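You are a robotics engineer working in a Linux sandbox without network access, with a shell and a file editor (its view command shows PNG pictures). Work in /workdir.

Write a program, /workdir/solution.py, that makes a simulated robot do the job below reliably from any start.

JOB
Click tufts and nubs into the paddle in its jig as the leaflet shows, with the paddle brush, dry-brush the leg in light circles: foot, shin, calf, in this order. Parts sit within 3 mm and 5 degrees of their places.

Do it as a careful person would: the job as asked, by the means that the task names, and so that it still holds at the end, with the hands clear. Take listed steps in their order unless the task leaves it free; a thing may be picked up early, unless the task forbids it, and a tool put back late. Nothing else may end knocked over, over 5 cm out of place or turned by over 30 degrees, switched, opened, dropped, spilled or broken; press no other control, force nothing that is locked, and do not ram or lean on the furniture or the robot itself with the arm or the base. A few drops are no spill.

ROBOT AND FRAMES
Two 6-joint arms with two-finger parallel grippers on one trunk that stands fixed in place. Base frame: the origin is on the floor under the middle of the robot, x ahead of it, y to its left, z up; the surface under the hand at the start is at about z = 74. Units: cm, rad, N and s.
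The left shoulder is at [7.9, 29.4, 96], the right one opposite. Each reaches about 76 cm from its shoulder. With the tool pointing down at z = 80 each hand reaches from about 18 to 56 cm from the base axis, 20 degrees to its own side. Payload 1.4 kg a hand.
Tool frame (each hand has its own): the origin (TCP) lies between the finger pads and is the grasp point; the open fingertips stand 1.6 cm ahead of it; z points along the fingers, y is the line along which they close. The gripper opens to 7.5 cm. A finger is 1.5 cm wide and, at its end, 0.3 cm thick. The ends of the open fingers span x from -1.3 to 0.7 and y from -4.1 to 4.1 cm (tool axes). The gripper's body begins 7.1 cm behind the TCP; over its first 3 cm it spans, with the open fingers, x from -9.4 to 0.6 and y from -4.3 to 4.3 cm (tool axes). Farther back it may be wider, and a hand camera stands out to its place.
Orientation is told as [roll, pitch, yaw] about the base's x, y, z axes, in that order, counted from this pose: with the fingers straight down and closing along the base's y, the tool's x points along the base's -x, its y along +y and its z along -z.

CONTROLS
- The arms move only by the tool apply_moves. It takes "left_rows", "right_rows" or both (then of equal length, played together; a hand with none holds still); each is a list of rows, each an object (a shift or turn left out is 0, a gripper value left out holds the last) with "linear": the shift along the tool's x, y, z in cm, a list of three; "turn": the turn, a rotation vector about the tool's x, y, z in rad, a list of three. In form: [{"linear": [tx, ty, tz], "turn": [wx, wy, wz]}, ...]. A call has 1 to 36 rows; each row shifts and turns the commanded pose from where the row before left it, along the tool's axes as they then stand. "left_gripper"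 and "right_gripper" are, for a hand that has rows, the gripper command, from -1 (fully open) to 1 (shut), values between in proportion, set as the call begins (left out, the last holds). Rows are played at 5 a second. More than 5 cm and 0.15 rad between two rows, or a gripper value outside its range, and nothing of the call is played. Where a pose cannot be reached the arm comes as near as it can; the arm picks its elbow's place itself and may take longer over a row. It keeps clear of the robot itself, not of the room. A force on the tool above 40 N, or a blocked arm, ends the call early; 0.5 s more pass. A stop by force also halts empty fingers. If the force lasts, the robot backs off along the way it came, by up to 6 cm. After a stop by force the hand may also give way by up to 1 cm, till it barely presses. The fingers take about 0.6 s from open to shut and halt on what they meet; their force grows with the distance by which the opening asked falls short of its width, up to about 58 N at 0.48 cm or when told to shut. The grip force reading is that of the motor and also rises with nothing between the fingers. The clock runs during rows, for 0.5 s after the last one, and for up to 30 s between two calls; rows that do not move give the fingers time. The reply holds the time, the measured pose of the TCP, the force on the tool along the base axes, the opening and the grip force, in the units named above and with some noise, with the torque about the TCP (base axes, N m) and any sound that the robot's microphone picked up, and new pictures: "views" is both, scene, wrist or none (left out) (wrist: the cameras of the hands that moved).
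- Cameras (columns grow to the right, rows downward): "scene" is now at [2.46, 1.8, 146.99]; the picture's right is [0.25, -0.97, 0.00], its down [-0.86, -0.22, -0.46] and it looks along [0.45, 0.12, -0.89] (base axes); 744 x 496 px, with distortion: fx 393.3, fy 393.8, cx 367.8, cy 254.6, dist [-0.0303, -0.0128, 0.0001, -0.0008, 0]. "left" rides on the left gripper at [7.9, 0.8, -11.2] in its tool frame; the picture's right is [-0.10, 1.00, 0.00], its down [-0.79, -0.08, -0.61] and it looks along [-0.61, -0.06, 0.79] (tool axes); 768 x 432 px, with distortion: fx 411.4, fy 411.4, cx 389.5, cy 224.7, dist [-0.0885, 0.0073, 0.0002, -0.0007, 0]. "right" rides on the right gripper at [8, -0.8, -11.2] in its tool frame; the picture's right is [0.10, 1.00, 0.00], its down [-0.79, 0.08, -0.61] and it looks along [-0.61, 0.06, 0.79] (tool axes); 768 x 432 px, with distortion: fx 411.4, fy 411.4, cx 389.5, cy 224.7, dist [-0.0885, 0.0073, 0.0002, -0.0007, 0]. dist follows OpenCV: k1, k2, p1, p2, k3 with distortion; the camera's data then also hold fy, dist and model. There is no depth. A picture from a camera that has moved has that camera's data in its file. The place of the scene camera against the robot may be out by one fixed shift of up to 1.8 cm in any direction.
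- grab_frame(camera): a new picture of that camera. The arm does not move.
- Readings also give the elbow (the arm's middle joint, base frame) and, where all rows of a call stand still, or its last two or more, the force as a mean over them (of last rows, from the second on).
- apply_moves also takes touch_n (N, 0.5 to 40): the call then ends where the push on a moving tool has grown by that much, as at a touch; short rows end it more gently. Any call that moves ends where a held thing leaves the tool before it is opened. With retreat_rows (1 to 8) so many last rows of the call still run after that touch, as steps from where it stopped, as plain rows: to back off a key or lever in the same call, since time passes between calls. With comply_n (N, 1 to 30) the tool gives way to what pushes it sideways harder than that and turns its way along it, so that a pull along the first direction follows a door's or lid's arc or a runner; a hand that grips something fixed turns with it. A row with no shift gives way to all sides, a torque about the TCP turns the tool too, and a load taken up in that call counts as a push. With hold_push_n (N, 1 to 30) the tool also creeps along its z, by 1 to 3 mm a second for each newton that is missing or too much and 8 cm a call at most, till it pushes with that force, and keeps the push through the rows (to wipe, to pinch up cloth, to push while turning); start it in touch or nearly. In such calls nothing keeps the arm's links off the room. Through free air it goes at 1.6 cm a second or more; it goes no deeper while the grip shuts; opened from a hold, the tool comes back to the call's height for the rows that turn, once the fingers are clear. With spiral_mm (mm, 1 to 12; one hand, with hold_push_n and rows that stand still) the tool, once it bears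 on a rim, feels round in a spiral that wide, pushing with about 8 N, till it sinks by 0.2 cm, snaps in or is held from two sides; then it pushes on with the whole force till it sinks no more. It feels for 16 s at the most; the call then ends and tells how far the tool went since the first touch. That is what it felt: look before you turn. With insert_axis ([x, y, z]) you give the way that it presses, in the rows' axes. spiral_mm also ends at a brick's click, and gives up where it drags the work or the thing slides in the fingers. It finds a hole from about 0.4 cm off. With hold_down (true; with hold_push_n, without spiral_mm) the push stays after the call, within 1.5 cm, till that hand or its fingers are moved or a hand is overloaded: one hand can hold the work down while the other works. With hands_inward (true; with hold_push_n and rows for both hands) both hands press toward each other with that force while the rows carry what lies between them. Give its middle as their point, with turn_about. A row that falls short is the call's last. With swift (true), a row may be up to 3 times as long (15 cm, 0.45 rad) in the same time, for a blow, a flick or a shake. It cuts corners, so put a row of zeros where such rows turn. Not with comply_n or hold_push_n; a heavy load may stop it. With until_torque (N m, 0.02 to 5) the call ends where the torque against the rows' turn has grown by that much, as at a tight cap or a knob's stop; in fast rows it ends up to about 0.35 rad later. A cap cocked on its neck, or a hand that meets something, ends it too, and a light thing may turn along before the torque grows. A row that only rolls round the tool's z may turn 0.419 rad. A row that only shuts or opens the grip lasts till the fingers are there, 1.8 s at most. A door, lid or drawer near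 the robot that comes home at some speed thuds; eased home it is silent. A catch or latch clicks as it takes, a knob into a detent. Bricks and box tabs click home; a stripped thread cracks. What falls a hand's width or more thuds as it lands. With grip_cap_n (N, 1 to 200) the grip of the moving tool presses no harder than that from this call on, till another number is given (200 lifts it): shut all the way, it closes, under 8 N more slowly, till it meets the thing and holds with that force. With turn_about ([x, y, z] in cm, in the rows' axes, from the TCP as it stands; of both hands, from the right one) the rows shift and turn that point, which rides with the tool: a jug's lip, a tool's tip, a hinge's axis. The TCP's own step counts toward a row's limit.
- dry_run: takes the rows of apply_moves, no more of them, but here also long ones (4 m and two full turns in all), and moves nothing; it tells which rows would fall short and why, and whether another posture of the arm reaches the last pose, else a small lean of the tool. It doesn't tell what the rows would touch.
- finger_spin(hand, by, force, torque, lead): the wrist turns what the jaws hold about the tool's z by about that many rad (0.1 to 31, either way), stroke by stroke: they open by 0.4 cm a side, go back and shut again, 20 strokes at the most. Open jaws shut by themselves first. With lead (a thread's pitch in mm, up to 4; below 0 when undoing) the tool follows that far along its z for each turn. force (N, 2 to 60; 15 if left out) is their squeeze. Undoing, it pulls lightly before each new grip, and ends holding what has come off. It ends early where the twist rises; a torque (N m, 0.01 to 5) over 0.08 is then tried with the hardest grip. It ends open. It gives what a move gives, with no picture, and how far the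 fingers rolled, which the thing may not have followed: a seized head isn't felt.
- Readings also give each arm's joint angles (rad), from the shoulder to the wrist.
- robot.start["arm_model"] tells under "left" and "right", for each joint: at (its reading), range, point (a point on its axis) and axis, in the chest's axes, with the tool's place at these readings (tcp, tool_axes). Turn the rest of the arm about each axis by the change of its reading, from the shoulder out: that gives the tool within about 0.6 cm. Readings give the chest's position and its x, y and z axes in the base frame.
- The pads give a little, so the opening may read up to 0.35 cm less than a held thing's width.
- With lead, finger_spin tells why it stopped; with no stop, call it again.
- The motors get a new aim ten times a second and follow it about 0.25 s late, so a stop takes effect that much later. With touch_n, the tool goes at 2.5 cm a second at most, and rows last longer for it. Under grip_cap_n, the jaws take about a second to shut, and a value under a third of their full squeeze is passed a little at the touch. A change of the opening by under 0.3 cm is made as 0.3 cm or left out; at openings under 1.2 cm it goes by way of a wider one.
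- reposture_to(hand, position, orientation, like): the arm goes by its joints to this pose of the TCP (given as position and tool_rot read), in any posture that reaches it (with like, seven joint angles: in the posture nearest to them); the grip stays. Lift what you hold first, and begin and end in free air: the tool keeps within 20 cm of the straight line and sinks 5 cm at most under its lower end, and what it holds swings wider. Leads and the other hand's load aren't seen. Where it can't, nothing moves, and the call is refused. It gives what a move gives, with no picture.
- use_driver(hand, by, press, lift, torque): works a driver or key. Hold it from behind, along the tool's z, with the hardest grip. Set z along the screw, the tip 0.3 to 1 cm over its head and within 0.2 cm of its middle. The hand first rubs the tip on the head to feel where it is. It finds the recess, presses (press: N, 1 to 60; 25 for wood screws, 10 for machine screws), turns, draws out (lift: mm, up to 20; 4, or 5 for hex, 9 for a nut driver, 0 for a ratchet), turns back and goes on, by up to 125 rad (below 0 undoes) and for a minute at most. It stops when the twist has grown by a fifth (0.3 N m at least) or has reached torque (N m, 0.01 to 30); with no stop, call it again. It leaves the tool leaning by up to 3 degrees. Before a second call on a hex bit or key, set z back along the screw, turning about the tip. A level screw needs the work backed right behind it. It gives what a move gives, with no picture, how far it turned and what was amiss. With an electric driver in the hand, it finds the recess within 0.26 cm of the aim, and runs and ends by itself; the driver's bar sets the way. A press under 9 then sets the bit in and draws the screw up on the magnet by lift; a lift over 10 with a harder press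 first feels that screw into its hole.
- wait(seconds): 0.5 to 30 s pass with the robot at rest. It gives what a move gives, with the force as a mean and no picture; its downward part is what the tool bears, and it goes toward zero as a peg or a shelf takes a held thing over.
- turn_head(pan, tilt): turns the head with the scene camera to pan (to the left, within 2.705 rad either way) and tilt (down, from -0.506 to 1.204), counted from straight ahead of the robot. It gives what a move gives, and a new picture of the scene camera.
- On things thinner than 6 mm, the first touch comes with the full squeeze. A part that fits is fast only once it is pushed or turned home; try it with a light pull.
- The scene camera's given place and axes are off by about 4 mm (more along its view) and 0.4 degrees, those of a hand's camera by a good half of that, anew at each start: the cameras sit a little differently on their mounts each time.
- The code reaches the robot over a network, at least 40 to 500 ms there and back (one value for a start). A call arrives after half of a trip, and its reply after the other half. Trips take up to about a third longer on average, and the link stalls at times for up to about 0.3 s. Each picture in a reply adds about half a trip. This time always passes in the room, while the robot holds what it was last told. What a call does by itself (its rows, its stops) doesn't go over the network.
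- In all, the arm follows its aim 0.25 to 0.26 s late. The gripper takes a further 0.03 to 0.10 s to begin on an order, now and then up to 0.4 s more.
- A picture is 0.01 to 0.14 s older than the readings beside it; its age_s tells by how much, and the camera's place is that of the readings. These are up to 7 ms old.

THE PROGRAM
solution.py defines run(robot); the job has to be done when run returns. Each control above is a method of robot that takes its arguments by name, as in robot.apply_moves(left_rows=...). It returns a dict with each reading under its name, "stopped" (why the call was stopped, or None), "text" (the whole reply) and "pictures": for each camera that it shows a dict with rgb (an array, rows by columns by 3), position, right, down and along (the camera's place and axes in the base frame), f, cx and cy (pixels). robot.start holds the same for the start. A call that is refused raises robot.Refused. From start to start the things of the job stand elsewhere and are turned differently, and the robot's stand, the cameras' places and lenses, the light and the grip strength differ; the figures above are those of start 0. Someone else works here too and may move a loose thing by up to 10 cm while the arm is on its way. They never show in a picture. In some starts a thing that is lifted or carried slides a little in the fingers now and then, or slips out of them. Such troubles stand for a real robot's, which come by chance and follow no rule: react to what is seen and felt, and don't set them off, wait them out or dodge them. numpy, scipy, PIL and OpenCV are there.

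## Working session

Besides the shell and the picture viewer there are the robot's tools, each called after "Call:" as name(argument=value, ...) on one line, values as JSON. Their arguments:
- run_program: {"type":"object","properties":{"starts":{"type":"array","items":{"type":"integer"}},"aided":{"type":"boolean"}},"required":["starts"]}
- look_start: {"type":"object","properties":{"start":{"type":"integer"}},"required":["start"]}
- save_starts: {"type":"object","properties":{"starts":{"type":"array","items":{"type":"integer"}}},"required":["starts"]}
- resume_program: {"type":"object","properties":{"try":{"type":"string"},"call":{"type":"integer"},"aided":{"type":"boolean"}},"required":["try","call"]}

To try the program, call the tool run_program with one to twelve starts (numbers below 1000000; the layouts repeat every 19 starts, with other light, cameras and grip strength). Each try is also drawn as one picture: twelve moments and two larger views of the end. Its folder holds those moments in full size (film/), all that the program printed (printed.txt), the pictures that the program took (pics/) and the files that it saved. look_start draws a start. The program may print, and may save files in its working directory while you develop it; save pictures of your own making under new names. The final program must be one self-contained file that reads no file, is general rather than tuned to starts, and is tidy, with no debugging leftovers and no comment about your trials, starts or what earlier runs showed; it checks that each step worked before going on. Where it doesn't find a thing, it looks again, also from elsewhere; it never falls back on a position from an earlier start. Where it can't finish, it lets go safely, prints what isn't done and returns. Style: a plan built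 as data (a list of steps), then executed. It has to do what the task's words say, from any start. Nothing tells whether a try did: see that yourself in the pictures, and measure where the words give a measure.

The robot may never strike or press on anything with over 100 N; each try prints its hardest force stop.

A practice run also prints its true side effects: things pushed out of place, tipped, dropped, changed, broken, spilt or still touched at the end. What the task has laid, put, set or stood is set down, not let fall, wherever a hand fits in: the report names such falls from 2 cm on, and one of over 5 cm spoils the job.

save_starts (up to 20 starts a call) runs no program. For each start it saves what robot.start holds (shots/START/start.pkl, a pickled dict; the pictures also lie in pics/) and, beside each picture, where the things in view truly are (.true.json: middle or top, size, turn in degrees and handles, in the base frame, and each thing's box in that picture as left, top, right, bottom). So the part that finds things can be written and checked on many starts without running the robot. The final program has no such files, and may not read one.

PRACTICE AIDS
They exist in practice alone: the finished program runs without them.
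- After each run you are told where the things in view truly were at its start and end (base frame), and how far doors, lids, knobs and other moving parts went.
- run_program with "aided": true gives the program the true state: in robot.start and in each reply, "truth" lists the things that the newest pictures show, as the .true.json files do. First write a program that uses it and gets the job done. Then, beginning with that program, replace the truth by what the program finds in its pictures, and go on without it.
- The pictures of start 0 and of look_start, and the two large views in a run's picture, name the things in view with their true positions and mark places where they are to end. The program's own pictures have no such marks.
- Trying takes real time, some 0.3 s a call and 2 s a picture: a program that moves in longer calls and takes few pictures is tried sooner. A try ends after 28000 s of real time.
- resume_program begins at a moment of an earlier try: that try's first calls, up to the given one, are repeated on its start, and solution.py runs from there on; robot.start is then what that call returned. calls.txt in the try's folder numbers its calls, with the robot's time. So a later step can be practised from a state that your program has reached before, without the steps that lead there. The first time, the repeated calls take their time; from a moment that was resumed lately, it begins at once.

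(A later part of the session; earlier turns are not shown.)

```bash
cd /workdir; cat dev/p1_geometry.py dev/p2_vision.py
```

```text
"""Assemble the paddle brush in its jig, dry-brush the practice leg, put the brush back.

The arms' readings are off by degrees, so every fine move is guided by a hand camera:
outlines of a small 3D model are fitted to the picture. Lengths are in cm. The working
frame is the board's: origin under the middle of the jig, x toward the paddle's tip,
z the height above the floor.
"""
from collections import namedtuple
from contextlib import suppress
from itertools import product
from operator import attrgetter

import cv2
import numpy as np
from scipy.optimize import linear_sum_assignment
from scipy.spatial.transform import Rotation


class Failed(Exception):
    """A step could not be done."""


# ---------------------------------------------------------------- poses

UP = np.array([0.0, 0.0, 1.0])
TOOL_DOWN = np.diag([-1.0, 1.0, -1.0])
norm = np.linalg.norm


def rot(vector):
    return cv2.Rodrigues(np.array(vector, float))[0]


def rotvec(matrix):
    return Rotation.from_matrix(matrix).as_rotvec()


def pose(place=(0, 0, 0), axes=np.eye(3)):
    out = np.eye(4)
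    out[:3, :3], out[:3, 3] = axes, place
    return out


def inverse(frame):
    return pose(-frame[:3, :3].T @ frame[:3, 3], frame[:3, :3].T)


def apply(frame, points):
    return np.asarray(points, float) @ frame[:3, :3].T + frame[:3, 3]


def moved(frame, change):
    """The frame shifted by change[:3] and turned about its own origin by change[3:]."""
    return pose(frame[:3, 3] + change[:3], rot(change[3:]) @ frame[:3, :3])


def gap(start, goal):
    """The change with which moved() takes start to goal."""
    return np.r_[goal[:3, 3] - start[:3, 3], rotvec(goal[:3, :3] @ start[:3, :3].T)]


def raised(frame, height):
    return pose(UP * height) @ frame


def tool_axes(heading, tilt):
    """Fingers closing level, pointing down and leaning by tilt toward the heading."""
    return rot(UP * heading) @ rot([0, -tilt, 0]) @ TOOL_DOWN


def heading_of(vector):
    return float(np.arctan2(vector[1], vector[0]))


def angle_between(a, b):
    return float(np.arctan2(norm(np.cross(a, b)), np.dot(a, b)))


# ---------------------------------------------------------------- the things' shapes

TABLE_Z, BOARD_Z, PLATE_Z = 74.0, 75.4, 76.6  # tops of the table, of the board, of rack and jig
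FACE_Z, SKIN_Z = 78.2, 79.17                  # tops of the paddle and of the leg
PEG = 0.7                                     # length of a part's peg
HEIGHT = {"nub": 2.6, "pale": 3.3, "dark": 3.3}
WIDTH = {"nub": 1.4, "pale": 1.8, "dark": 1.8}
HOLES = {
    "middle far": (2.2, 0), "middle": (0, 0), "middle near": (-2.2, 0), "tip": (4.93, 0),
    "first left": (3.55, 1.84), "first right": (3.55, -1.84),
    "second left": (1.29, 2.53), "second right": (1.29, -2.53),
    "third left": (-1.12, 2.49), "third right": (-1.12, -2.49),
    "fourth left": (-3.32, 1.71), "fourth right": (-3.32, -1.71),
}
LEAFLET = (   # which part goes where, in the leaflet's order
    [("nub", hole) for hole in ("middle far", "middle", "middle near")] + [("pale", "tip")]
    + [("dark", f"{pair} {side}") for pair in ("first", "third") for side in ("right", "left")]
    + [("pale", f"{pair} {side}") for pair in ("second", "fourth") for side in ("right", "left")])
SOCKETS = [(x, y) for x in (-14.3, -6.8, 0.7) for y in (-11.5, -17.0, -22.5, -28.0)]
IN_JIG = pose((0, 0, FACE_Z))                 # the paddle's frame lies on its face
COLOUR = {
    "wood": (215, 175, 115), "hole": (35, 25, 22), "plate": (115, 115, 113),
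    "shade": (55, 57, 58), "board": (170, 190, 205), "brass": (165, 120, 35),
    "pale": (195, 175, 120), "dark": (60, 40, 35), "nub": (30, 125, 115), "finger": (45, 43, 40),
    "cord": (215, 190, 140), "card": (235, 230, 215), "skin": (165, 100, 65), "lit dark": (100, 70, 58),
}

# A convex piece: its corner points, its colour and how far its outline is trusted.
Solid = namedtuple("Solid", "name points colour trust")


def ring(x, y, z, rx, ry=None, count=28):
    turn = np.arange(count) * 2 * np.pi / count
    return np.c_[x + rx * np.cos(turn), y + (ry or rx) * np.sin(turn), np.full(count, z)]


def rounded(x0, x1, y0, y1, z, radius):
    """Points round a rectangle with rounded corners, also along its sides."""
    xs, ys = np.linspace(x0 + radius, x1 - radius, 16), np.linspace(y0 + radius, y1 - radius, 16)
    corners = [ring(x, y, z, radius, count=16) for x in xs[[0, -1]] for y in ys[[0, -1]]]
    sides = [(x, y, z) for x in xs for y in (y0, y1)] + [(x, y, z) for x in (x0, x1) for y in ys]
    return np.vstack(corners + [sides])


def box(*spans):
    return np.array(list(product(*spans)), float)


def turned(*profile):
    return np.vstack([ring(0, 0, z, radius) for z, radius in profile])


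def placed(solids, frame, name=None):
    return [s._replace(points=apply(frame, s.points), name=s.name if name is None else name) for s in solids]


def masking(solids):
    return [s._replace(trust=0) for s in solids]


def tuft_solids(kind):
    return [Solid("peg", turned((0, 0.42), (0.1, 0.5), (PEG, 0.5)), "brass", 1),
            Solid("ferrule", turned((PEG, 0.73), (1.4, 0.73)), "brass", 1),
            Solid("head", turned((1.4, 0.69), (3.25, 0.93)), kind, 0.4)]


PART = {   # a part's frame lies on the end of its peg
    "pale": tuft_solids("pale"), "dark": tuft_solids("dark"),
    "nub": [Solid("peg", turned((0, 0.42), (0.1, 0.5), (PEG, 0.5)), "nub", 1),
            Solid("head", turned((PEG, 0.69), (2.12, 0.69), (2.35, 0.54), (2.52, 0.37)), "nub", 1)],
}
RACK, JIG, REST = (-16.78, 3.2, -30.75, -8.82), (-6.78, 7.18, -4.97, 4.97), (-19.85, -18.35, -2.25, 2.25)
PLANK = Solid("plank", box((-22.4, 8.5), (-33.4, 50.5), [BOARD_Z]), "board", 0)
BOARD = (
    [Solid("rack side", np.vstack([rounded(*RACK, z, 0.8) for z in (BOARD_Z, PLATE_Z - 0.1)]), "shade", 0),
     Solid("jig side", np.vstack([rounded(*JIG, z, 0.2) for z in (BOARD_Z, PLATE_Z - 0.1)]), "shade", 0),
     Solid("rest", np.vstack([rounded(*REST, z, 0.15) for z in (BOARD_Z, PLATE_Z - 0.05)]), "shade", 0.3),
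     Solid("rack", rounded(*RACK, PLATE_Z - 0.12, 0.8), "plate", 0.4),
     Solid("jig", rounded(*JIG, PLATE_Z - 0.06, 0.2), "plate", 0.4)]
    + [Solid("socket", ring(x, y, PLATE_Z, 0.68), "shade", 0.7) for x, y in SOCKETS]
    + [Solid("pin", turned((PLATE_Z, 0.37), (77.44, 0.37)) + (x, y, 0), "brass", 0.7)
       for x in (-4.09, 4.09) for y in (-3.52, 3.52)])


def handle_piece(x0, x1, proud):
    """A length of the handle; bare wood has a rounded end, the cord stands proud of it."""
    return np.vstack([rounded(x0 + inset * (not proud), x1, inset - 1.2 - proud, 1.2 + proud - inset, z, 0.4)
                      for z, inset in ((proud, 0.3), (-0.35, 0), (-1.25, 0), (-1.6 - proud, 0.3))])


def slab(*circles):
    """A flat piece of the leg, with a rounded edge, round some circles (x, y, radius)."""
    return np.vstack([ring(x, y, z, radius - inset, count=36) for x, y, radius in circles
                      for z, inset in ((-2.77, 0), (-1.6, 0.12), (-0.5, 0.71), (0, 1.8))])


PADDLE = (
    [Solid("handle", handle_piece(-20.15, -5, 0), "wood", 0.3), Solid("cord", handle_piece(-17.7, -8.6, 0.08), "cord", 0.2),
     Solid("paddle", np.vstack([ring(0.2, 0, z, 6.06 - inset, 3.96 - inset, 64)
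                                for z, inset in ((0, 0.23), (-0.25, 0), (-1.3, 0), (-1.6, 0.3))]), "wood", 0.5)]
    + [Solid("hole", ring(x, y, 0, 0.64), "hole", 1) for x, y in HOLES.values()])
LEG = [   # the leg's frame lies over the middle of its card, level with the skin
    Solid("card", np.vstack([rounded(-10, 10, -20, 20, z, 0.1) for z in (-3.77, -2.77)]), "card", 0.5),
    Solid("foot", slab((-4.43, -16.01, 2.85), (7.09, -17.27, 1.85), (-2.88, -13.4, 3.3)), "skin", 1),
    Solid("shin", slab((-0.59, 5.05, 6.05), (-3.25, -12.77, 3.09)), "skin", 1),
    Solid("calf", slab((-0.6, 13.54, 5.77), (-0.59, 5.05, 6.05)), "skin", 1)]
PATCHES = {"foot": (-0.7, -15.6, 0), "shin": (-1.9, -3.8, 0), "calf": (-0.7, 9.6, 0)}


def finger_solids(opening):
    """The gripper in its tool frame, from cross sections (z, back x, front x, thickness)."""
    sections = [(1.5, -0.57, 0.62, 0.28), (-1.41, -2.81, 0.68, 0.75), (-5.4, -5.6, 0.9, 2.7), (-9, -8, 0.9, 2.7)]
    solids = []
    for side in (-1, 1):
        for name, pieces, trust in (("fingertip", sections[:2], 1), ("finger", sections[1:], 0)):
            points = [(x, side * (opening / 2 + y), z) for z, back, front, thick in pieces
                      for x in (back, front) for y in (0, thick)]
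            solids.append(Solid(name, np.array(points), "finger", trust))
    return solids + [Solid("body", box((-9, 1.2), (-4, 4), (-6.6, -9)), "finger", 0)]


def hand_points(opening):
    """Points all over the fingers, the gripper's body and its camera, with a little to spare."""
    pieces = [(s.points - (s.points < 0) * (0.35, 0, 0))[:8] for s in finger_solids(opening)[:4]]
    pieces += [box((-10.1, 1.2), (-4.8, 4.8), (-5.3, -11)), box((5.5, 10.5), (-3.4, 3.4), (-9.5, -13.5))]
    shares = np.linspace((0, 1), (1, 0), 11)
    return np.vstack(np.kron(np.kron(shares, shares), shares) @ pieces)


# ---------------------------------------------------------------- fitting outlines to pictures

CHANNELS = np.array([[0.25, 0.25, 0.25], [0.7, 0, -0.7], [0.45, -0.9, 0.45]], np.float32)
EDGE = 3.0    # the slope of colour, per pixel, from which an edge counts

# Samples of a model's visible outlines, with the change of colour expected across each.
Outline = namedtuple("Outline", "points pixels normals contrast trust owner")
# A fitted pose, the share of the outline that was found, that share by name, the count of samples.
Fit = namedtuple("Fit", "frame support by_name samples")
support = attrgetter("support")


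class View:
    """A picture with its distortion taken out."""

    def __init__(self, picture):
        self.focal = np.array([picture["f"], picture.get("fy", picture["f"])])
        self.centre = np.array([picture["cx"], picture["cy"]])
        matrix = np.array([[self.focal[0], 0, self.centre[0]], [0, self.focal[1], self.centre[1]], [0, 0, 1]])
        self.rgb = cv2.undistort(np.ascontiguousarray(picture["rgb"], np.uint8), matrix,
                                 np.array(picture.get("dist", np.zeros(5)), float))
        self.size = np.array(self.rgb.shape[1::-1])
        axes = np.array([picture["right"], picture["down"], picture["along"]], float).T
        self.frame = pose(picture["position"], Rotation.from_matrix(axes).as_matrix())
        self.colours = cv2.GaussianBlur(cv2.transform(self.rgb.astype(np.float32), CHANNELS), (0, 0), 0.9)

    def project(self, points):
        return points[..., :2] / points[..., 2:] * self.focal + self.centre

    def rays(self, pixels):
        flat = (np.asarray(pixels, float) - self.centre) / self.focal
        return np.concatenate([flat, np.ones(flat.shape[:-1] + (1,))], -1)

    def inside(self, pixels, margin=5):
        return np.all((pixels >= margin) & (pixels < self.size - margin), -1)

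    def sample(self, pixels):
        return cv2.remap(self.colours, pixels.astype(np.float32), None, cv2.INTER_LINEAR,
                         borderMode=cv2.BORDER_REPLICATE)

    def paint(self, solids):
        """Paints solids (camera frame, hindmost first): who owns each pixel, and their hulls."""
        owners = np.full(self.rgb.shape[:2], len(solids), np.uint8)
        hulls = {}
        for index, solid in enumerate(solids):
            points = solid.points[solid.points[:, 2] > 1.5]
            if len(points) < 3:
                continue
            pixels = self.project(points)
            if np.any(pixels.max(0) < 0) or np.any(pixels.min(0) > self.size):
                continue
            hull = cv2.convexHull(pixels.astype(np.float32), returnPoints=False)[:, 0]
            cv2.fillConvexPoly(owners, np.round(pixels[hull] * 8).astype(np.int32), index, shift=3)
            hulls[index] = points[np.r_[hull, hull[0]]]
        return owners, hulls

    def outline(self, solids, spacing, backdrop):
        owners, hulls = self.paint(solids)
        rows = [np.zeros((0, 6))]
        for index, corners in hulls.items():
            if not solids[index].trust:
                continue
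            pixels = self.project(corners)
            sides = np.diff(pixels, axis=0)
            lengths = norm(sides, axis=1) + 1e-9
            along = np.r_[0, np.cumsum(lengths)]
            at = np.arange(0.5, along[-1], spacing / solids[index].trust ** 0.5)
            side = np.searchsorted(along, at) - 1
            share = ((at - along[side]) / lengths[side])[:, None]
            near, far = (1 - share) / corners[side, 2:], share / corners[side + 1, 2:]
            points = (near * corners[side] + far * corners[side + 1]) / (near + far)
            normals = sides[side, ::-1] * (1, -1) / lengths[side, None]
            rows.append(np.c_[points, normals, np.full(len(at), index)])
        rows = np.vstack(rows)
        rows = rows[self.inside(self.project(rows[:, :3]))]
        points, normals, owner = rows[:, :3], rows[:, 3:5], rows[:, 5].astype(int)
        pixels = self.project(points)
        inner, outer, beyond = (owners[tuple(np.round(pixels + normals * step).astype(int).T[::-1])]
                                for step in (-2, 2, 4))
        colours = np.array([COLOUR[s.colour] for s in solids] + [COLOUR[backdrop]]) @ CHANNELS.T
        contrast = colours[outer] - colours[owner]
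        strength = norm(contrast, axis=1)
        keep = (inner == owner) & (strength > 25)
        for other in (outer, beyond):
            keep &= (other < owner) | (other == len(solids))
        trust = np.array([s.trust for s in solids])[owner]
        return Outline(points[keep], pixels[keep], normals[keep],
                       contrast[keep] / strength[keep, None], trust[keep], owner[keep])

    def best_shift(self, outline, reach):
        """The shift in the picture that lays the outline on most edges."""
        pick = slice(None, None, 1 + len(outline.pixels) // 250)
        steps = np.arange(-reach, reach + 1, 3.0)
        shifts = np.stack(np.meshgrid(steps, steps), -1).reshape(-1, 2)
        at, across = outline.pixels[pick, None] + shifts, 2.5 * outline.normals[pick, None]
        change = np.einsum("nsc,nc->ns", self.sample(at + across) - self.sample(at - across), outline.contrast[pick])
        score = outline.trust[pick] @ np.clip(change, -10, 35)
        return shifts[np.argmax(score * (1 - 0.1 * (norm(shifts, axis=1) / reach) ** 2))]

    def edges(self, outline, reach, shift=0):
        """The best edge on each sample's normal, and whether it is a clear one."""
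        steps = np.arange(-reach - 2, reach + 3.0)
        start = outline.pixels + shift
        profile = np.einsum("nsc,nc->ns", self.sample(start[:, None] + outline.normals[:, None] * steps[:, None]),
                            outline.contrast)
        slope = (profile[:, 2:] - profile[:, :-2]) / 2
        before, here, after = slope[:, :-2], slope[:, 1:-1], slope[:, 2:]
        merit = np.where((here >= before) & (here > after), here, 0) / (1 + (steps[2:-2] / reach) ** 2)
        best = np.arange(len(start)), merit.argmax(1)
        bend = np.minimum(before[best] - 2 * here[best] + after[best], -1e-3)
        offset = steps[2:-2][best[1]] + np.clip(0.5 * (before[best] - after[best]) / bend, -1, 1)
        return start + outline.normals * offset[:, None], (merit[best] > 0) & (here[best] > EDGE)

    def fit(self, solids, guess, freedom, reach=0, behind=(), front=(), spacing=4.0, backdrop="board"):
        """Fits a rigid model's pose (camera frame). The columns of freedom are the changes of
        the guess to be expected; behind and front are other solids, in the camera frame."""
        amounts = np.zeros(freedom.shape[1])
        frame = guess
        for stage, width in enumerate((7, 5, 3, 2)):
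            scene = masking(behind) + placed(solids, frame) + masking(front)
            outline = self.outline(scene, spacing, backdrop)
            if len(outline.pixels) < 8:
                return Fit(guess, 0.0, {}, 0)
            shift = self.best_shift(outline, reach) if reach and stage == 0 else 0
            targets, clear = self.edges(outline, width, shift)
            own = apply(inverse(frame), outline.points)
            for scale in (50.0, width / 2, width / 3, width / 3)[min(stage, 1):]:
                points = apply(frame, own)
                misses = np.sum((targets - self.project(points)) * outline.normals, 1)
                sideways = outline.normals * self.focal / points[:, 2:]
                pull = np.c_[sideways, -np.sum(sideways * points[:, :2], 1) / points[:, 2]]
                slopes = np.c_[pull, np.cross(points - frame[:3, 3], pull)] @ freedom
                weighted = slopes.T * (clear * outline.trust / (1 + (misses / scale) ** 2))
                amounts += np.linalg.solve(weighted @ slopes + np.eye(len(amounts)), weighted @ misses - amounts)
                frame = moved(guess, freedom @ amounts)
        found = clear & (np.abs(misses) < 1.5)
        names = [scene[index].name for index in outline.owner]
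        by_name = {name: found[[other == name for other in names]].mean() for name in set(names)}
        return Fit(frame, float(np.average(found, weights=outline.trust)), by_name, len(found))


def leeway(shift, turn, axes=np.eye(3), lever=(0, 0, 0)):
    """Freedom for View.fit: shifts along and turns about the axes; lever leads from the
    turns' pivot to the model's origin."""
    turns = axes * turn
    return np.block([[axes * shift, np.cross(turns.T, lever).T], [np.zeros((3, 3)), turns]])


def far_first(solids, eye):
    return sorted(solids, key=lambda s: -norm(s.points.mean(0) - eye))
```

```bash
cd /workdir; cat dev/p4_bench.py dev/p9_plan.py dev/z_debug.py dev/r0.py dev/e8.py dev/e14.py
```

```text
# ---------------------------------------------------------------- where everything is

WRIST_BENDS = sorted(product((0, -0.11, 0.11), repeat=3), key=norm)[1:]


class Thing:
    """Something loose. It rides with its holder (an arm or the paddle), if it has one."""

    def __init__(self, kind, frame):
        self.kind, self.holder, self.offset = kind, None, frame
        self.astray = False             # whether it has to be looked for before it is used

    @property
    def frame(self):
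        return self.holder.frame @ self.offset if self.holder else self.offset

    def put(self, frame, holder=None):
        self.holder, self.offset = holder, inverse(holder.frame) @ frame if holder else frame

    def lose(self):
        self.put(self.frame)
        self.astray = True


def level(shift, turn):
    """Shifts and turns, as for leeway(), of something that slides on a level surface."""
    return np.array([shift, shift, 0]), turn * UP


class Bench:
    """What is known of the robot and the things, kept up to date from pictures."""

    def __init__(self, robot):
        self.link = Link(robot)
        self.left, self.right = self.arms = Arm(self.link, "left"), Arm(self.link, "right")
        self.paddle = Thing("paddle", IN_JIG)
        self.parts, self.leg = [], None
        self.filled = {}                # hole name: the part that was clicked into it
        self.grip = None                # how the brush is held
        self.grips_tried = []           # tool poses at which stray parts were gripped
        self.view = self.viewer = None  # the newest hand picture and the arm that took it
        self.base = pose()              # the robot's base, seen from the board, by the head camera

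    def other(self, arm):
        return self.right if arm is self.left else self.left

    @property
    def in_jig(self):
        return not self.paddle.holder and not self.paddle.astray

    def part_solids(self, parts, eye):
        solids = []
        for part in sorted(parts, key=lambda p: -norm(p.frame[:3, 3] - eye)):
            pieces = PART[part.kind] if part.holder in self.arms or part.astray else PART[part.kind][1:]
            solids += far_first(placed(pieces, part.frame, part), eye)
        return solids

    def fit(self, solids, origin, freedom, reach=0, behind=(), front=(), **options):
        """Fits solids to the newest hand picture. All is in the board's frame, the result too:
        where the frame origin goes with them. freedom is the arguments of leeway()."""
        camera = self.viewer.camera
        back = inverse(camera)
        fit = self.view.fit(placed(solids, inverse(origin)), back @ origin,
                            np.kron(np.eye(2), back[:3, :3]) @ leeway(*freedom), reach,
                            placed(behind, back), placed(front, back), **options)
        return fit._replace(frame=camera @ fit.frame)

    def brush_solids(self, eye):
        fitted = self.part_solids([p for p in self.parts if p.holder is self.paddle], eye)
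        if apply(inverse(self.paddle.frame), eye)[2] > 0:
            return placed(PADDLE, self.paddle.frame) + fitted
        return fitted + placed([s for s in PADDLE if s.name != "hole"], self.paddle.frame)

    def layers(self):
        """The solids of the board, of the paddle if it lies there, and of the viewing hand."""
        arm = self.viewer
        eye = arm.camera[:3, 3]
        loose, held = (self.part_solids([p for p in self.parts if p.holder is holder], eye) for holder in (None, arm))
        brush, hand = self.brush_solids(eye), arm.fingers + held
        return (BOARD + loose, brush, hand) if self.in_jig else (BOARD + loose, [], brush + hand)

    def look(self, arm):
        """Finds from a new picture where the hand truly is, and how the paddle lies in its jig."""
        self.view, self.viewer = self.link.view(arm.side), arm
        known = int(arm.seen_from is not None and norm(arm.frame[:3, 3] - arm.seen_from) < 40)
        found = (any(self.find_hand(reaches) for reaches in [(15,)] * known + [(60, 9), (120, 21, 9)])
                 or any(self.find_hand((54, 12), wrist) for wrist in WRIST_BENDS * (not known)))
        if not self.in_jig:
            return found
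        if not found:
            before = self.paddle.frame
            for turn in (0, 0.06, -0.06, 0.13, -0.13):
                self.paddle.put(IN_JIG @ pose(axes=rot(UP * turn)))
                if self.find_hand((60, 9)):
                    break
            else:
                self.paddle.put(before)
                return False
        if norm(arm.frame[:2, 3]) < 12:
            board, paddle, hand = self.layers()
            on_board = self.fit(board, IN_JIG, level(0.2, 0.015), 6, front=paddle + hand)
            on_paddle = self.fit(paddle, self.paddle.frame, level(0.2, 0.015), 6, board, hand)
            if min(on_board.support, on_paddle.support) > 0.45:
                self.paddle.put(IN_JIG @ inverse(on_board.frame) @ on_paddle.frame)
                self.find_hand((6,))
        return True

    def find_hand(self, reaches, wrist=(0, 0, 0)):
        arm = self.viewer
        board, paddle, hand = self.layers()
        tool = arm.frame
        shown = tool @ inverse(arm.bent(wrist))
        for reach in reaches:
            fit = self.fit(placed(board + paddle, shown), tool, (1, 0.05), reach, front=hand)
            shown = fit.frame @ inverse(tool) @ shown
        found = fit.support > 0.5 and fit.samples > 90
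        if found:
            arm.correct(inverse(shown) @ tool)
        return found

    def fit_part(self, part, freedom, reach=0):
        """Fits one part, turning it about its head, to the newest hand picture."""
        arm = self.viewer
        eye = arm.camera[:3, 3]
        solids = self.part_solids(self.parts, eye)
        mine = [index for index, solid in enumerate(solids) if solid.name is part]
        behind = BOARD + placed(PADDLE, self.paddle.frame) + solids[:mine[0]] + arm.fingers
        return self.fit(solids[mine[0]:mine[-1] + 1], part.frame, freedom, reach, behind, solids[mine[-1] + 1:],
                        spacing=2.0)


def park(bench, arm):
    """Takes the hand up and out to its own side."""
    side = np.sign(arm.pivots[0, 1])
    spot = pose(arm.pivots[0] + (21, 15 * side, 6), tool_axes(0.6 * side, 0.1))
    if norm(gap(arm.command, spot)) > 1:
        arm.rise(np.clip(spot[2, 3] - 4 - arm.command[2, 3], 0, 6), 0.7).queue(spot).play()


def clear_hands(bench):
    for arm in bench.arms:
        park(bench, arm)


def search_from_above(view, camera, sketch, height):
    """The level pose at which a sketch (solids, lowest first) best matches the picture."""
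    pitch = 0.5
    low, high = sketch[0].points.min(0)[:2], sketch[0].points.max(0)[:2]
    pattern = np.zeros((*np.round((high - low) / pitch).astype(int), 3), np.float32)
    for solid in sketch:
        corners = np.round((solid.points[:, :2] - low)[:, ::-1] / pitch * 8).astype(np.int32)
        cv2.fillConvexPoly(pattern, cv2.convexHull(corners), (CHANNELS @ COLOUR[solid.colour]).tolist(), shift=3)
    middle = camera[:3, 3] + camera[:3, 2] * (height - camera[2, 3]) / camera[2, 2]
    steps = np.arange(-70, 70, pitch)
    grid = np.stack(np.meshgrid(steps, steps, [height], indexing="ij"), -1)[:, :, 0]
    found = []
    for turn in np.arange(-0.8, 0.81, 0.05):
        frame = pose((*middle[:2], 0), rot(UP * turn))
        points = apply(inverse(camera) @ frame, grid)
        points[..., 2] = np.maximum(points[..., 2], 1)
        match = cv2.matchTemplate(view.sample(view.project(points)), pattern, cv2.TM_CCOEFF_NORMED)
        row, column = np.unravel_index(match.argmax(), match.shape)
        found.append((match.max(), frame @ pose((steps[row] - low[0], steps[column] - low[1], 0))))
    return max(found, key=lambda entry: entry[0])[1]


def board_in(view):
    """The board's pose in the head camera's frame, or None."""
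    model = BOARD + masking(placed(PADDLE, IN_JIG))
    sketch = [Solid("board", rounded(-21, 8, -32, 7, BOARD_Z, 0.1), "board", 0)] + model
    frame = inverse(view.frame) @ search_from_above(view, view.frame, sketch, PLATE_Z)
    freedom = leeway(1.5, np.array([0.004, 0.004, 0.05]), frame[:3, :3], -frame[:3, 2] * PLATE_Z)
    for reach in (12, 3):
        fit = view.fit(model, frame, freedom, reach, spacing=2.0)
        frame = fit.frame
    return frame if min(fit.support, fit.by_name.get("rack", 0)) > 0.6 else None


def leg_in(view, board):
    """The leg's pose in the board's frame, from the head camera's picture, or None."""
    sketch = [Solid("board", rounded(-12, 12, -22, 22, 0, 0.1), "board", 0)] + LEG
    frame = board @ raised(search_from_above(view, inverse(board), sketch, SKIN_Z - 1.5), SKIN_Z)
    for reach in (6, 3):
        fit = view.fit(LEG, frame, leeway(*level(1, 0.05), frame[:3, :3]), reach, spacing=2.0)
        frame = fit.frame
    return inverse(board) @ frame if fit.support > 0.6 else None


def overviews(bench):
    """With the hands parked, yields head pictures that show the board, and its pose in each."""
    clear_hands(bench)
    pan, tilt = bench.link.robot.start["head pan, tilt"]
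    for aside, down in ((0, 0), (0.3, -0.1), (-0.3, -0.1), (0.7, -0.2), (-0.7, -0.2), (0, -0.4), (0, 0)):
        bench.link("turn_head", pan=float(pan + aside), tilt=float(min(tilt + down, 1.2)))
        view = bench.link.view("scene")
        board = board_in(view)
        if board is not None:
            seen = view.frame @ board @ IN_JIG
            base = IN_JIG @ inverse(pose(seen[:3, 3], rot(UP * heading_of(seen[:3, 0]))))
            for arm in bench.arms:
                arm.base = base @ inverse(bench.base) @ arm.base
            bench.base = base
            yield view, board
    raise Failed("the head camera doesn't find what it looks for")


def tone(colour):
    return np.log(np.asarray(colour, np.float32) + 15)


def unlike(change):
    """The size of a change of tone; mere brightness counts for less."""
    return norm(change - 0.6 * change.mean(-1, keepdims=True), axis=-1)


def tone_at(view, back, points):
    """The middling tone at some points of the board's frame."""
    pixels = np.clip(view.project(apply(back, points)), 0, view.size - 1)
    return tone(np.median(view.rgb[tuple(np.round(pixels).astype(int).T[::-1])], axis=0))


def find_cameras(bench):
    """Finds from the fingers in its picture where each hand camera truly sits."""
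    for arm in bench.arms:
        view = bench.link.view(arm.side)
        fit = max((view.fit(finger_solids(arm.opening), raised(inverse(arm.eye), farther), leeway(0.17, 0.001), 12,
                            backdrop="plate") for farther in (0, -0.35, 0.35, -0.7, 0.7)), key=support)
        if fit.support < 0.58:
            raise Failed(f"the {arm.side} hand's camera doesn't find the fingers")
        arm.eye = inverse(fit.frame)


def find_board(bench):
    """Finds the board and what stands in the rack."""
    view, board = next(overviews(bench))
    kinds = [kind for kind, _ in LEAFLET]
    tones = [tone_at(view, board, ring(x, y, PLATE_Z + 1.6, 0.25)) - tone_at(view, board, ring(x, y, PLATE_Z, 2.2))
             + tone(COLOUR["plate"]) for x, y in SOCKETS]
    costs = [[unlike(seen - tone(COLOUR[kind])) for kind in kinds] for seen in tones]
    bench.parts = [Thing(kinds[column], pose((*SOCKETS[row], PLATE_Z - PEG)))
                   for row, column in zip(*linear_sum_assignment(costs))]




# ---------------------------------------------------------------- the plan

ATTEMPTS = 6
PLAN = (
    [("check the hand cameras", find_cameras, ()), ("find the board", find_board, ()), ("find the leg", find_leg, ())]
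    + [(f"check the {side} hand against the board", survey, (side,)) for side in ("right", "left")]
    + [(f"click a {kind} part into the {hole} hole", click_in, (kind, hole)) for kind, hole in LEAFLET]
    + [("see where the leg lies now", find_leg, ()),
       ("take the brush", hold_brush, (FACE_GRIP,)),
       ("turn the bristles down", hold_brush, (BACK_GRIP,))]
    + [(f"brush the {patch}", brush_patch, (patch,)) for patch in ("foot", "shin", "calf")]
    + [("turn the bristles up", hold_brush, (FACE_GRIP,)),
       ("put the brush back", put_back, ()),
       ("take the hands away", clear_hands, ())]
)


def carry_out(bench, title, step, arguments):
    """Does a step, anew after a mishap; False if it can't be done."""
    for attempt in range(ATTEMPTS):
        try:
            if attempt:
                recover(bench)
            step(bench, *arguments)
            return True
        except Failed as mishap:
            print(f"Mishap while trying to {title}: {mishap}.")
    return False


def run(robot):
    bench = Bench(robot)
    for index, entry in enumerate(PLAN):
        if not carry_out(bench, *entry):
            let_go(bench)
            print("Not done: " + "; ".join(title for title, _, _ in PLAN[index:]) + ".")
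            return
    print("Done.")


# ======== DEV ONLY
import pickle, traceback, time, io, sys
np.set_printoptions(precision=2, suppress=True, linewidth=200, formatter={'float': lambda x: '%.2f' % x})
_LOG = []; _OUT = []; _B = []
def note(*a): _OUT.append(' '.join(str(round(x, 2)) if isinstance(x, float) else str(x) for x in a))
def _wrap(owner, name, after=None, before=None):
    d = globals() if owner is None else None
    if d is not None and name not in d: return
    f = d[name] if d is not None else getattr(owner, name)
    def g(*a, **k):
        pre = before(*a, **k) if before else None
        r = f(*a, **k)
        if after: after(r, pre, *a, **k)
        return r
    if d is not None: d[name] = g
    else: setattr(owner, name, g)
def _strip(r):
    return {**r, 'pictures': {c: {k: v for k, v in p.items() if k != 'rgb'} for c, p in r['pictures'].items()}}
_N = [0]
def _call(r, pre, link, control, **k):
    _LOG.append((control, k, _strip(r))); _N[0] += len(r['pictures'])
    sides = [s for s in ('left', 'right') if s + '_rows' in k]
    extra = [l for l in r['text'].split('\n') if not l.startswith(('left_', 'right_', 'chest', 'head', 'clock', 'left joints', 'right joints')) and l not in ('done', 'taken', 'moved')]
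    note('  #%d p%d t%.1f' % (len(_LOG) - 1, _N[0], r['clock']), control if not sides else '', *['%s%d open %.2f F%s' % (s[0].upper(), len(k[s + '_rows']), r[s + '_opening'], r[s + '_ft_force']) for s in sides], ' | '.join(extra)[:300])
_wrap(Link, '__call__', _call)
_wrap(Arm, 'correct', before=lambda a, seen: note('      fix', apply(seen, FINGERTIP) - apply(a.frame, FINGERTIP), np.degrees(gap(a.frame, seen)[3:]), 'tip', apply(seen, FINGERTIP), 'sup', _S[0]))
_S = [0]
def _fit(r, pre, *a, **k): _S[0] = r.support
_wrap(View, 'fit', _fit)
_wrap(Arm, 'miss', lambda r, pre, a, *x: 'miss' in _OUT[-1] or note('      miss', r))
_wrap(Bench, 'look', lambda r, pre, b, a: r or note('      LOOK FAILED', _S[0]))
_wrap(Bench, '__init__', lambda r, pre, b, robot: _B.append(b))
_wrap(Bench, 'fit_part', lambda r, pre, b, p, *x: sys._getframe(2).f_code.co_name in ('find_part', 'guesses_for') or note('      part', p.kind, r.support, gap(p.frame, r.frame) * [1, 1, 1, 57, 57, 57], 'paddle', gap(IN_JIG, b.paddle.frame)[[0, 1, 5]] * [1, 1, 57]))
_wrap(None, 'pick', before=lambda b, a, p, g, *x: note('PICK', a.side, p.kind, p.frame[:3, 3], np.array([heading_of(-g[:3, 0]) - a.bearing(g[:3, 3]), -np.arcsin(g[2, 0]), *x])))
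_wrap(None, 'lower_peg', before=lambda b, p, home: note('INSERT', 78.2 if (home() @ p.offset)[2, 3] > 77.2 else 76.6, home()[:3, 3], np.array([heading_of(-home()[:3, 0]) - p.holder.bearing(home()[:3, 3]), -np.arcsin(home()[2, 0])])))
for _n in ('press_home', 'stow', 'lay_down', 'recover', 'let_go', 'find_part', 'find_stray_brush', 'take_brush', 'take_over'): _wrap(None, _n, before=lambda *a, n=_n: note(n.upper()))
_wrap(None, 'view_from_side', lambda r, pre, b, p: note('      SIDE', gap(pre, p.offset) * [1, 1, 1, 57, 57, 57]), lambda b, p: note('SIDE_VIEW') or p.offset)
_wrap(Bench, 'fit', lambda r, *a, **k: sys._getframe(2).f_code.co_name == 'view_from_side' and _OUT.append(_OUT.pop() + ' %.2f' % r.support))
_wrap(None, 'sightings', lambda r, *a: note('      SIGHT', *r))
_wrap(None, 'find_part', lambda r, pre, b, p: note('      FOUND', apply(p.frame, UP * HEIGHT[p.kind] / 2), p.frame[:3, 2]))
_print = print
def print(*a): note('PRINT', *a); _print(*a)
def _step(title, f):
    def g(b, *a):
        note('==', title); return f(b, *a)
    return g
_run = run
def run(robot):
    global PLAN
    PLAN = [(t, _step(t, f), a) for t, f, a in PLAN]
    _LOG.append(('start', {}, _strip(robot.start))); _N[0] = 2
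    try: _run(robot)
    except Exception:
        note(traceback.format_exc()); print(traceback.format_exc()[-600:])
    finally:
        if type(robot).__name__ != 'Replay':
            pickle.dump(_LOG, open('log.pkl', 'wb')); open('notes.txt', 'w').write('\n'.join(_OUT) + '\n')

def tr(b):
    T=b.link.reply.get('truth',[])
    for t in T:
        if t['name']=='paddle brush':
            F=inverse(b.left.base)@b.paddle.frame; d=np.subtract(t['centre'],t['handles'][0])
            note('      TRUTH',t['centre'],t['tilt'],t['foot_top_z'],'dir',d/norm(d),'mine',apply(b.paddle.frame,(-7.0,0,-.8)),round(float(np.degrees(angle_between(F[:3,2],UP))),1),F[:3,0]); break
def assume(b):
    b.parts=[Thing(k,pose()) for k,h in LEAFLET]
    for p,(k,h) in zip(b.parts,LEAFLET): p.put(seat(b,h),b.paddle); b.filled[h]=p
def _fb(r,pre,b,a,*x): note('      BRUSH',r,_S[0],gap(pose((-10,0,0)),inverse(pre)@b.paddle.frame@pose((-10,0,0)))*[1,1,1,57,57,57]); tr(b)
_wrap(None,'find_brush',_fb,lambda b,*x:b.paddle.frame)
_wrap(None,'close_on_handle',lambda r,pre,b,a,g:note('      GRIP',gap(g.tool,inverse(b.paddle.offset))*[1,1,1,57,57,57]),lambda b,*x:tr(b))

def _fl(r,pre,b,p): note('      FLAKY',p,float(r)*100,[round(float(_speckle(b,q))*100,1) for q in PATCHES]); tr(b)
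_speckle=speckle
_wrap(None,'speckle',_fl)
_wrap(None,'touch_skin',lambda r,pre,b,s,sag:(note('      TOUCH pitch',np.degrees(gap(pre,b.paddle.offset)[4]),'total',gap(BACK_GRIP.tool,inverse(b.paddle.offset))*[1,1,1,57,57,57],'sag',np.round(sag*1000)),tr(b)),lambda b,*x:b.paddle.offset)

# experiment: swing each part in the fingers after its first pick
_pk = pick; _done = set(); _rise = Arm.rise
def pick(b, a, p, g, *x):
    if len(b.filled) in _done: return _pk(b, a, p, g, *x)
    _done.add(len(b.filled)); park(b, b.other(a))
    Arm.rise = lambda s, *y: s
    try: _pk(b, a, p, g, *x)
    finally: Arm.rise = _rise
    r = np.random.default_rng(int(b.link.reply['clock'] * 10)); ang = r.choice([-1, 1]) * r.choice([.2, .25, .3, .5, .7]); L = HEIGHT[p.kind] - .9
    f = a.frame[:3, 0] * (1, 1, 0); note('      SWING', ang)
    a.pause(5).shift(f / norm(f) * L * np.sin(ang) - UP * L * (1 - np.cos(ang)) * .3, 0.05).pause().play(0, grip_cap_n=4)
    a.pause(4).play(0, grip_cap_n=200)
    a.rise(1, 0.12).rise(7).pause()
def _truth(r, pre, b, p):
    m = apply(inverse(b.viewer.base) @ p.frame, UP * HEIGHT[p.kind] / 2)
    T = [t for t in b.link.reply.get('truth', []) if 'tuft' in t['name'] or 'nub' in t['name']]
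    if T: t = min(T, key=lambda t: norm(t['centre'] - m)); note('      TRUE', t['name'], t['centre'] - m, t.get('tilt'), 'mine', np.degrees(angle_between(p.frame[:3, 2], UP)))
_wrap(None, 'find_part', _truth); _wrap(None, 'view_from_side', _truth)
PLAN = PLAN[:5] + [PLAN[5], PLAN[9], PLAN[8]] + PLAN[-1:]
LEAFLET = [LEAFLET[i] for i in (0, 4, 3, 1, 2, 5, 6, 7, 8, 9, 10, 11)]
```

```bash
cd /workdir; python3 dev/k.py 025_start2 148 162 -v | cut -c1-260; cat dev/k.py
```

```text
#148 R8 o7.50 F[-3.6, -.9, .3] fix[-.04 .09 .05] tip [-15.98 -27.21 84.10] sup .79 FOUND [-14.26 -22.54 77.55] [.00 .00 1.00] TRUE pale bristle tuft [-.44 .26 .10] 0 mine .0
148 PICK left pale [-14.26 -22.54 75.90] [-.00 .61 1.80]
#149 R15 o7.50 F[-2.3, 1.4, -1.6]
#150 L19 o3.01 F[-5.3, 7.6, -1.5] fix[-.28 -.18 .05] tip [-14.26 -23.14 87.08] sup .91
#151 L6 o3.41 F[-.5, .7, 1.2] fix[-.07 -.03 .03] tip [-14.30 -22.79 80.90] sup .88 part pale .85 [.01 -.00 .00 .00 .00 -.00] miss [.09 .18 -2.64]
#152 L7 o3.41 F[-.1, -.2, 1.3] fix[.08 .04 .01] tip [-14.30 -22.61 78.31] sup .85 miss [.09 .00 -.05]
#153 L2 o1.61 F[-4.6, 7.0, 2.2] fix[.03 .01 -.01] tip [-14.25 -22.61 78.26] sup .84 part pale .77 [-.07 -.03 -.00 -.09 .64 -.14] part pale .79 [-.02 -.02 -.01 1.02 -1.21 .12]
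153 INSERT 78.2 [4.94 .37 81.13] [-.39 .61]
#154 L21 o1.61 F[-.4, -.1, 1.8] fix[.17 -.09 .45] tip [5.55 -.45 84.10] sup .96 part pale .73 [-.01 .00 -.01 .23 -.14 -.09] miss [.03 .20 -3.04]
#155 L8 o1.61 F[-.1, .1, 1.8] fix[-.08 -.23 -.01] tip [5.71 -.34 80.98] sup .94 part pale .78 [-.01 .00 -.00 -.18 .26 .09] miss [-.14 .10 -1.12]
#156 L6 o1.61 F[4.1, -1.9, .6] fix[-.03 .05 -.12] tip [5.42 -.13 80.55] sup .92 part pale .72 [-.00 -.00 .00 .08 .04 -.07] miss [.19 -.12 -.69]
#157 L7 o1.61 F[1.7, -.7, 1.2] fix[.08 .10 .05] tip [5.66 -.25 81.39] sup .95 part pale .76 [.00 .01 -.01 .03 .05 .03] miss [-.07 -.00 -1.52]
#158 L5 o1.61 F[-2.1, 2.1, 4.5] fix[-.00 -.00 .08] tip [5.62 -.24 80.47] sup .93 miss [-.03 -.01 -.60]
158 SIDE_VIEW
#159 L12 o1.61 F[3.8, -3.1, -.2]
#160 R12 o7.50 F[-2.0, -2.0, -1.3]  .83 .81 .31 .27 .27 .43 1.00 1.00 1.00 1.00 1.00 .33 .37 .35 .33
#161 R12 o7.50 F[-2.2, 1.8, -1.2]
#162 grab_frame part pale .73 [-.08 .05 -.09 .32 -.19 -.30] SIDE [-.08 -.01 .05 -.24 -3.70 .40] TRUE pale bristle tuft [-.62 .12 -.44] 18 mine 13.44
162 PRINT  the part sits askew in the fingers. RECOVER
"""key events of a run: k.py RUN [from [to]] ; -v adds part fits/misses/forces"""
import sys,re
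v='-v' in sys.argv; A=[a for a in sys.argv[1:] if a!='-v']; lo=int(A[1]) if len(A)>1 else 0; hi=int(A[2]) if len(A)>2 else 9999; n=0; out=''
for l in open(f'/workdir/runs/{A[0]}/notes.txt'):
    s=l.strip(); m=re.match(r'#(\d+) p\d+ t\S+ +(.*)',s)
    if m: n=int(m[1])
    if not lo<=n<=hi: continue
    if m:
        if v or 'heard' in s or ('reach' in s and 'reach' not in out[-130:]): out+='\n#%d %s'%(n,m[2].replace('open ','o')[:110])
    elif s.startswith('fix'):
        if v and 'tip' not in out[out.rfind('\n'):]: out+=' '+re.sub(r'fix (\[.*?\]) \[.*?\]',r'fix\1',s)
    elif s.startswith(('miss','part')):
        if v: out+=' '+re.sub(r' paddle.*','',s)
    elif s.startswith("SIGHT"): out+=" S"+"".join(re.findall(r"\[.*?\]",s)[:1]) if v else ""
    elif s.startswith(('PRINT','SIDE_','==','PICK','INSERT','STOW','LAY','FIND','PRESS','TAKE','LET')): out+='\n%d %s'%(n,re.sub('Mishap while trying to .*?:','',s)[:130])
    else: out+=' '+s[:150]
print(re.sub(r'(?<![\d.])0\.','.',out))
```

```bash
cd /workdir; python3 dev/k.py 025_start2 183 191 -v | cut -c1-220;  python3 dev/k.py 025_start2 215 222 -v | cut -c1-220; python3 dev/k.py 025_start1 96 103 -v | cut -c1-220; python3 dev/k.py 025_start17 76 85 -v | cut -c1-220
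```

```text
#183 L6 o3.41 F[-.8, .5, 2.2] fix[-.11 -.03 .00] tip [-14.52 -22.89 80.86] sup .88 part pale .86 [.01 .00 .00 .00 .00 -.00] miss [.25 .29 -2.60]
#184 L7 o3.41 F[-.6, -.1, 1.3] fix[.02 -.03 .00] tip [-14.16 -22.54 78.31] sup .84 miss [-.11 -.06 -.06]
#185 L2 o1.61 F[-4.7, 5.5, 1.5] fix[-.00 .04 .01] tip [-14.15 -22.56 78.22] sup .86 part pale .79 [.05 .02 .00 .48 -.26 -.05] part pale .76 [.02 .01 .02 -.79 .69 -.05]
185 INSERT 78.2 [5.02 .42 81.09] [-.38 .62]
#186 L21 o1.61 F[3.5, -2.0, .5] fix[.16 -.09 .33] tip [5.53 -.63 83.59] sup .96 part pale .83 [-.01 -.01 .00 -.17 .25 -.01] miss [.13 .42 -2.57]
#187 L7 o1.61 F[-3.4, .5, .6] fix[-.02 -.17 .09] tip [5.83 -.06 81.54] sup .95 part pale .78 [-.01 -.00 -.01 -.51 .57 -.00] miss [-.18 -.14 -1.72]
#188 L6 o1.61 F[1.6, -.4, 2.3] fix[.12 .31 -.04] tip [5.70 -.16 80.75] sup .93 part pale .83 [-.01 .00 -.01 -.17 .27 .05] miss [-.03 -.06 -.92]
#189 L3 o1.61 F[-1.0, .3, 4.2] fix[.04 .04 .07] tip [5.75 -.22 80.49] sup .92 miss [-.09 .00 -.66]
#190 L4 o1.61 F[-.7, 1.6, 14.4] fix[.00 -.02 .16] tip [5.73 -.22 80.47] sup .92 miss [-.08 .02 -.64]
190 SIDE_VIEW
#191 L12 o1.61 F[4.5, -3.4, .2]

#215 L6 o3.41 F[-2.5, 2.1, .8] fix[.01 .13 .05] tip [-14.26 -22.56 81.01] sup .88 part pale .86 [.00 .01 .00 .00 .00 -.00] miss [.05 -.06 -2.55]
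#216 L7 o3.41 F[-1.3, 1.9, 2.2] fix[.03 -.03 -.05] tip [-14.15 -22.74 78.35] sup .87 miss [-.06 .13 .10]
#217 L2 o1.58 F[-4.3, 5.1, .8] fix[.06 .03 -.02] tip [-14.14 -22.75 78.31] sup .88 part pale .77 [-.02 -.01 -.00 .16 -.10 -.03] part pale .78 [-.01 -.01 -.00 .43 -.54 .03]
217 INSERT 78.2 [5.02 .18 81.18] [-.25 .61]
#218 L21 o1.58 F[2.1, -.1, 2.0] fix[.08 -.21 .51] tip [5.69 -.50 83.81] sup .96 part pale .8 [-.01 .01 -.01 .26 -.12 -.00] miss [.03 .14 -2.69]
#219 L7 o1.58 F[-.1, .1, 2.0] fix[-.11 -.28 -.03] tip [5.66 -.47 81.21] sup .93 part pale .76 [-.01 .00 -.01 -.08 .15 -.07] miss [.05 .11 -1.28]
#220 L6 o1.58 F[.9, -.6, 1.0] fix[-.00 .01 -.02] tip [5.66 -.40 81.12] sup .93 part pale .8 [-.00 .00 .00 -.00 .08 .03] miss [.06 .03 -1.19]
#221 L4 o1.58 F[-.6, .8, 6.1] fix[.02 .01 .08] tip [5.75 -.42 80.59] sup .93 miss [-.03 .05 -.66]
221 SIDE_VIEW
#222 L12 o1.58 F[4.4, -3.2, -.3]

#96 L6 o3.48 F[1.6, -.4, 1.7] fix[-.00 -.02 -.00] tip [1.02 -28.08 78.78] sup .91 miss [-.14 -.04 -.21]
#97 L6 o3.48 F[4.4, -3.2, -.2] fix[.18 .30 -.13] tip [.67 -27.98 78.08] sup .85 miss [.21 -.14 .50]
#98 L7 o3.48 F[.6, .3, 1.7] fix[-.04 -.05 .15] tip [1.02 -28.25 79.24] sup .95 miss [-.14 .12 -.66]
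#99 L5 o3.48 F[2.2, -2.0, .3] fix[-.08 -.14 -.06] tip [.80 -28.10 78.17] sup .85 miss [.08 -.03 .41]
#100 L2 o1.63 F[5.5, -3.4, 1.7] fix[-.03 .06 -.08] tip [.82 -28.11 77.98] sup .86 part pale .77 [-.00 -.02 .00 -.51 -.27 -.01] part pale .77 [-.01 -.01 .01 -.30 -.45 -.01]
100 INSERT 78.2 [4.76 -.69 80.84] [1.01 .61]
#101 L26 o1.63 F[1.0, -.3, -.6] fix[.27 -.20 .22] tip [5.28 -.29 83.04] sup .94 part pale .72 [.00 -.02 -.01 -.13 -.09 .08] miss [.07 .26 -2.25]
#102 L7 o1.63 F[3.6, -1.4, -.1] fix[.03 -.11 .07] tip [5.52 .06 80.78] sup .94 part pale .25 [.00 -.01 -.01 -.02 -.02 .01]
102 SIDE_VIEW
#103 L21 o1.63 F[-4.6, 3.8, -1.3]

#76 L2 o1.58 F[-3.8, 3.8, 2.6] fix[.05 .09 -.00] tip [-6.54 -22.69 78.35] sup .81 part pale .73 [.05 .07 -.00 .46 .05 .04] part pale .69 [.03 .02 -.02 -.72 1.36 .08] SWING .3
#77 L11 o1.68 F[5.0, -4.9, 3.6]
#78 L4 o1.58 F[4.3, -4.9, 1.9]
78 INSERT 78.2 [4.90 -.33 81.37] [1.01 .43]
#79 L26 o1.58 F[3.7, -1.4, .8] fix[.20 -.49 .18] tip [5.56 -.60 83.50] sup .88 part pale .79 [-.03 -.02 -.03 .17 .24 .10] miss [-.08 .68 -2.35]
#80 L7 o1.58 F[4.7, -2.3, .8] fix[-.04 -.08 .01] tip [5.47 .40 81.15] sup .92 part pale .76 [-.01 .02 .01 .30 .31 .09] miss [-.03 -.18 -1.19]
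#81 L6 o1.58 F[6.8, -3.9, -.8] fix[.14 .27 -.08] tip [5.34 .26 80.90] sup .93 part pale .77 [-.02 .00 -.01 .42 .42 .08] miss [.10 -.03 -.93]
#82 L6 o1.58 F[-2.5, 1.6, -.4] fix[-.06 -.01 .09] tip [5.44 .22 81.44] sup .92 part pale .78 [.01 .00 .02 .02 .08 .06] miss [-.01 .03 -1.49]
#83 L5 o1.58 F[.9, -.5, .9] fix[.04 -.12 .09] tip [5.64 .12 80.74] sup .92 miss [-.26 .12 -.77]
#84 L5 o1.58 F[1.3, -.5, 13.1] fix[-.05 -.14 .20] tip [5.62 .15 80.73] sup .93 miss [-.27 .12 -.76]
84 SIDE_VIEW
#85 L19 o1.58 F[3.8, -4.0, .2]
```

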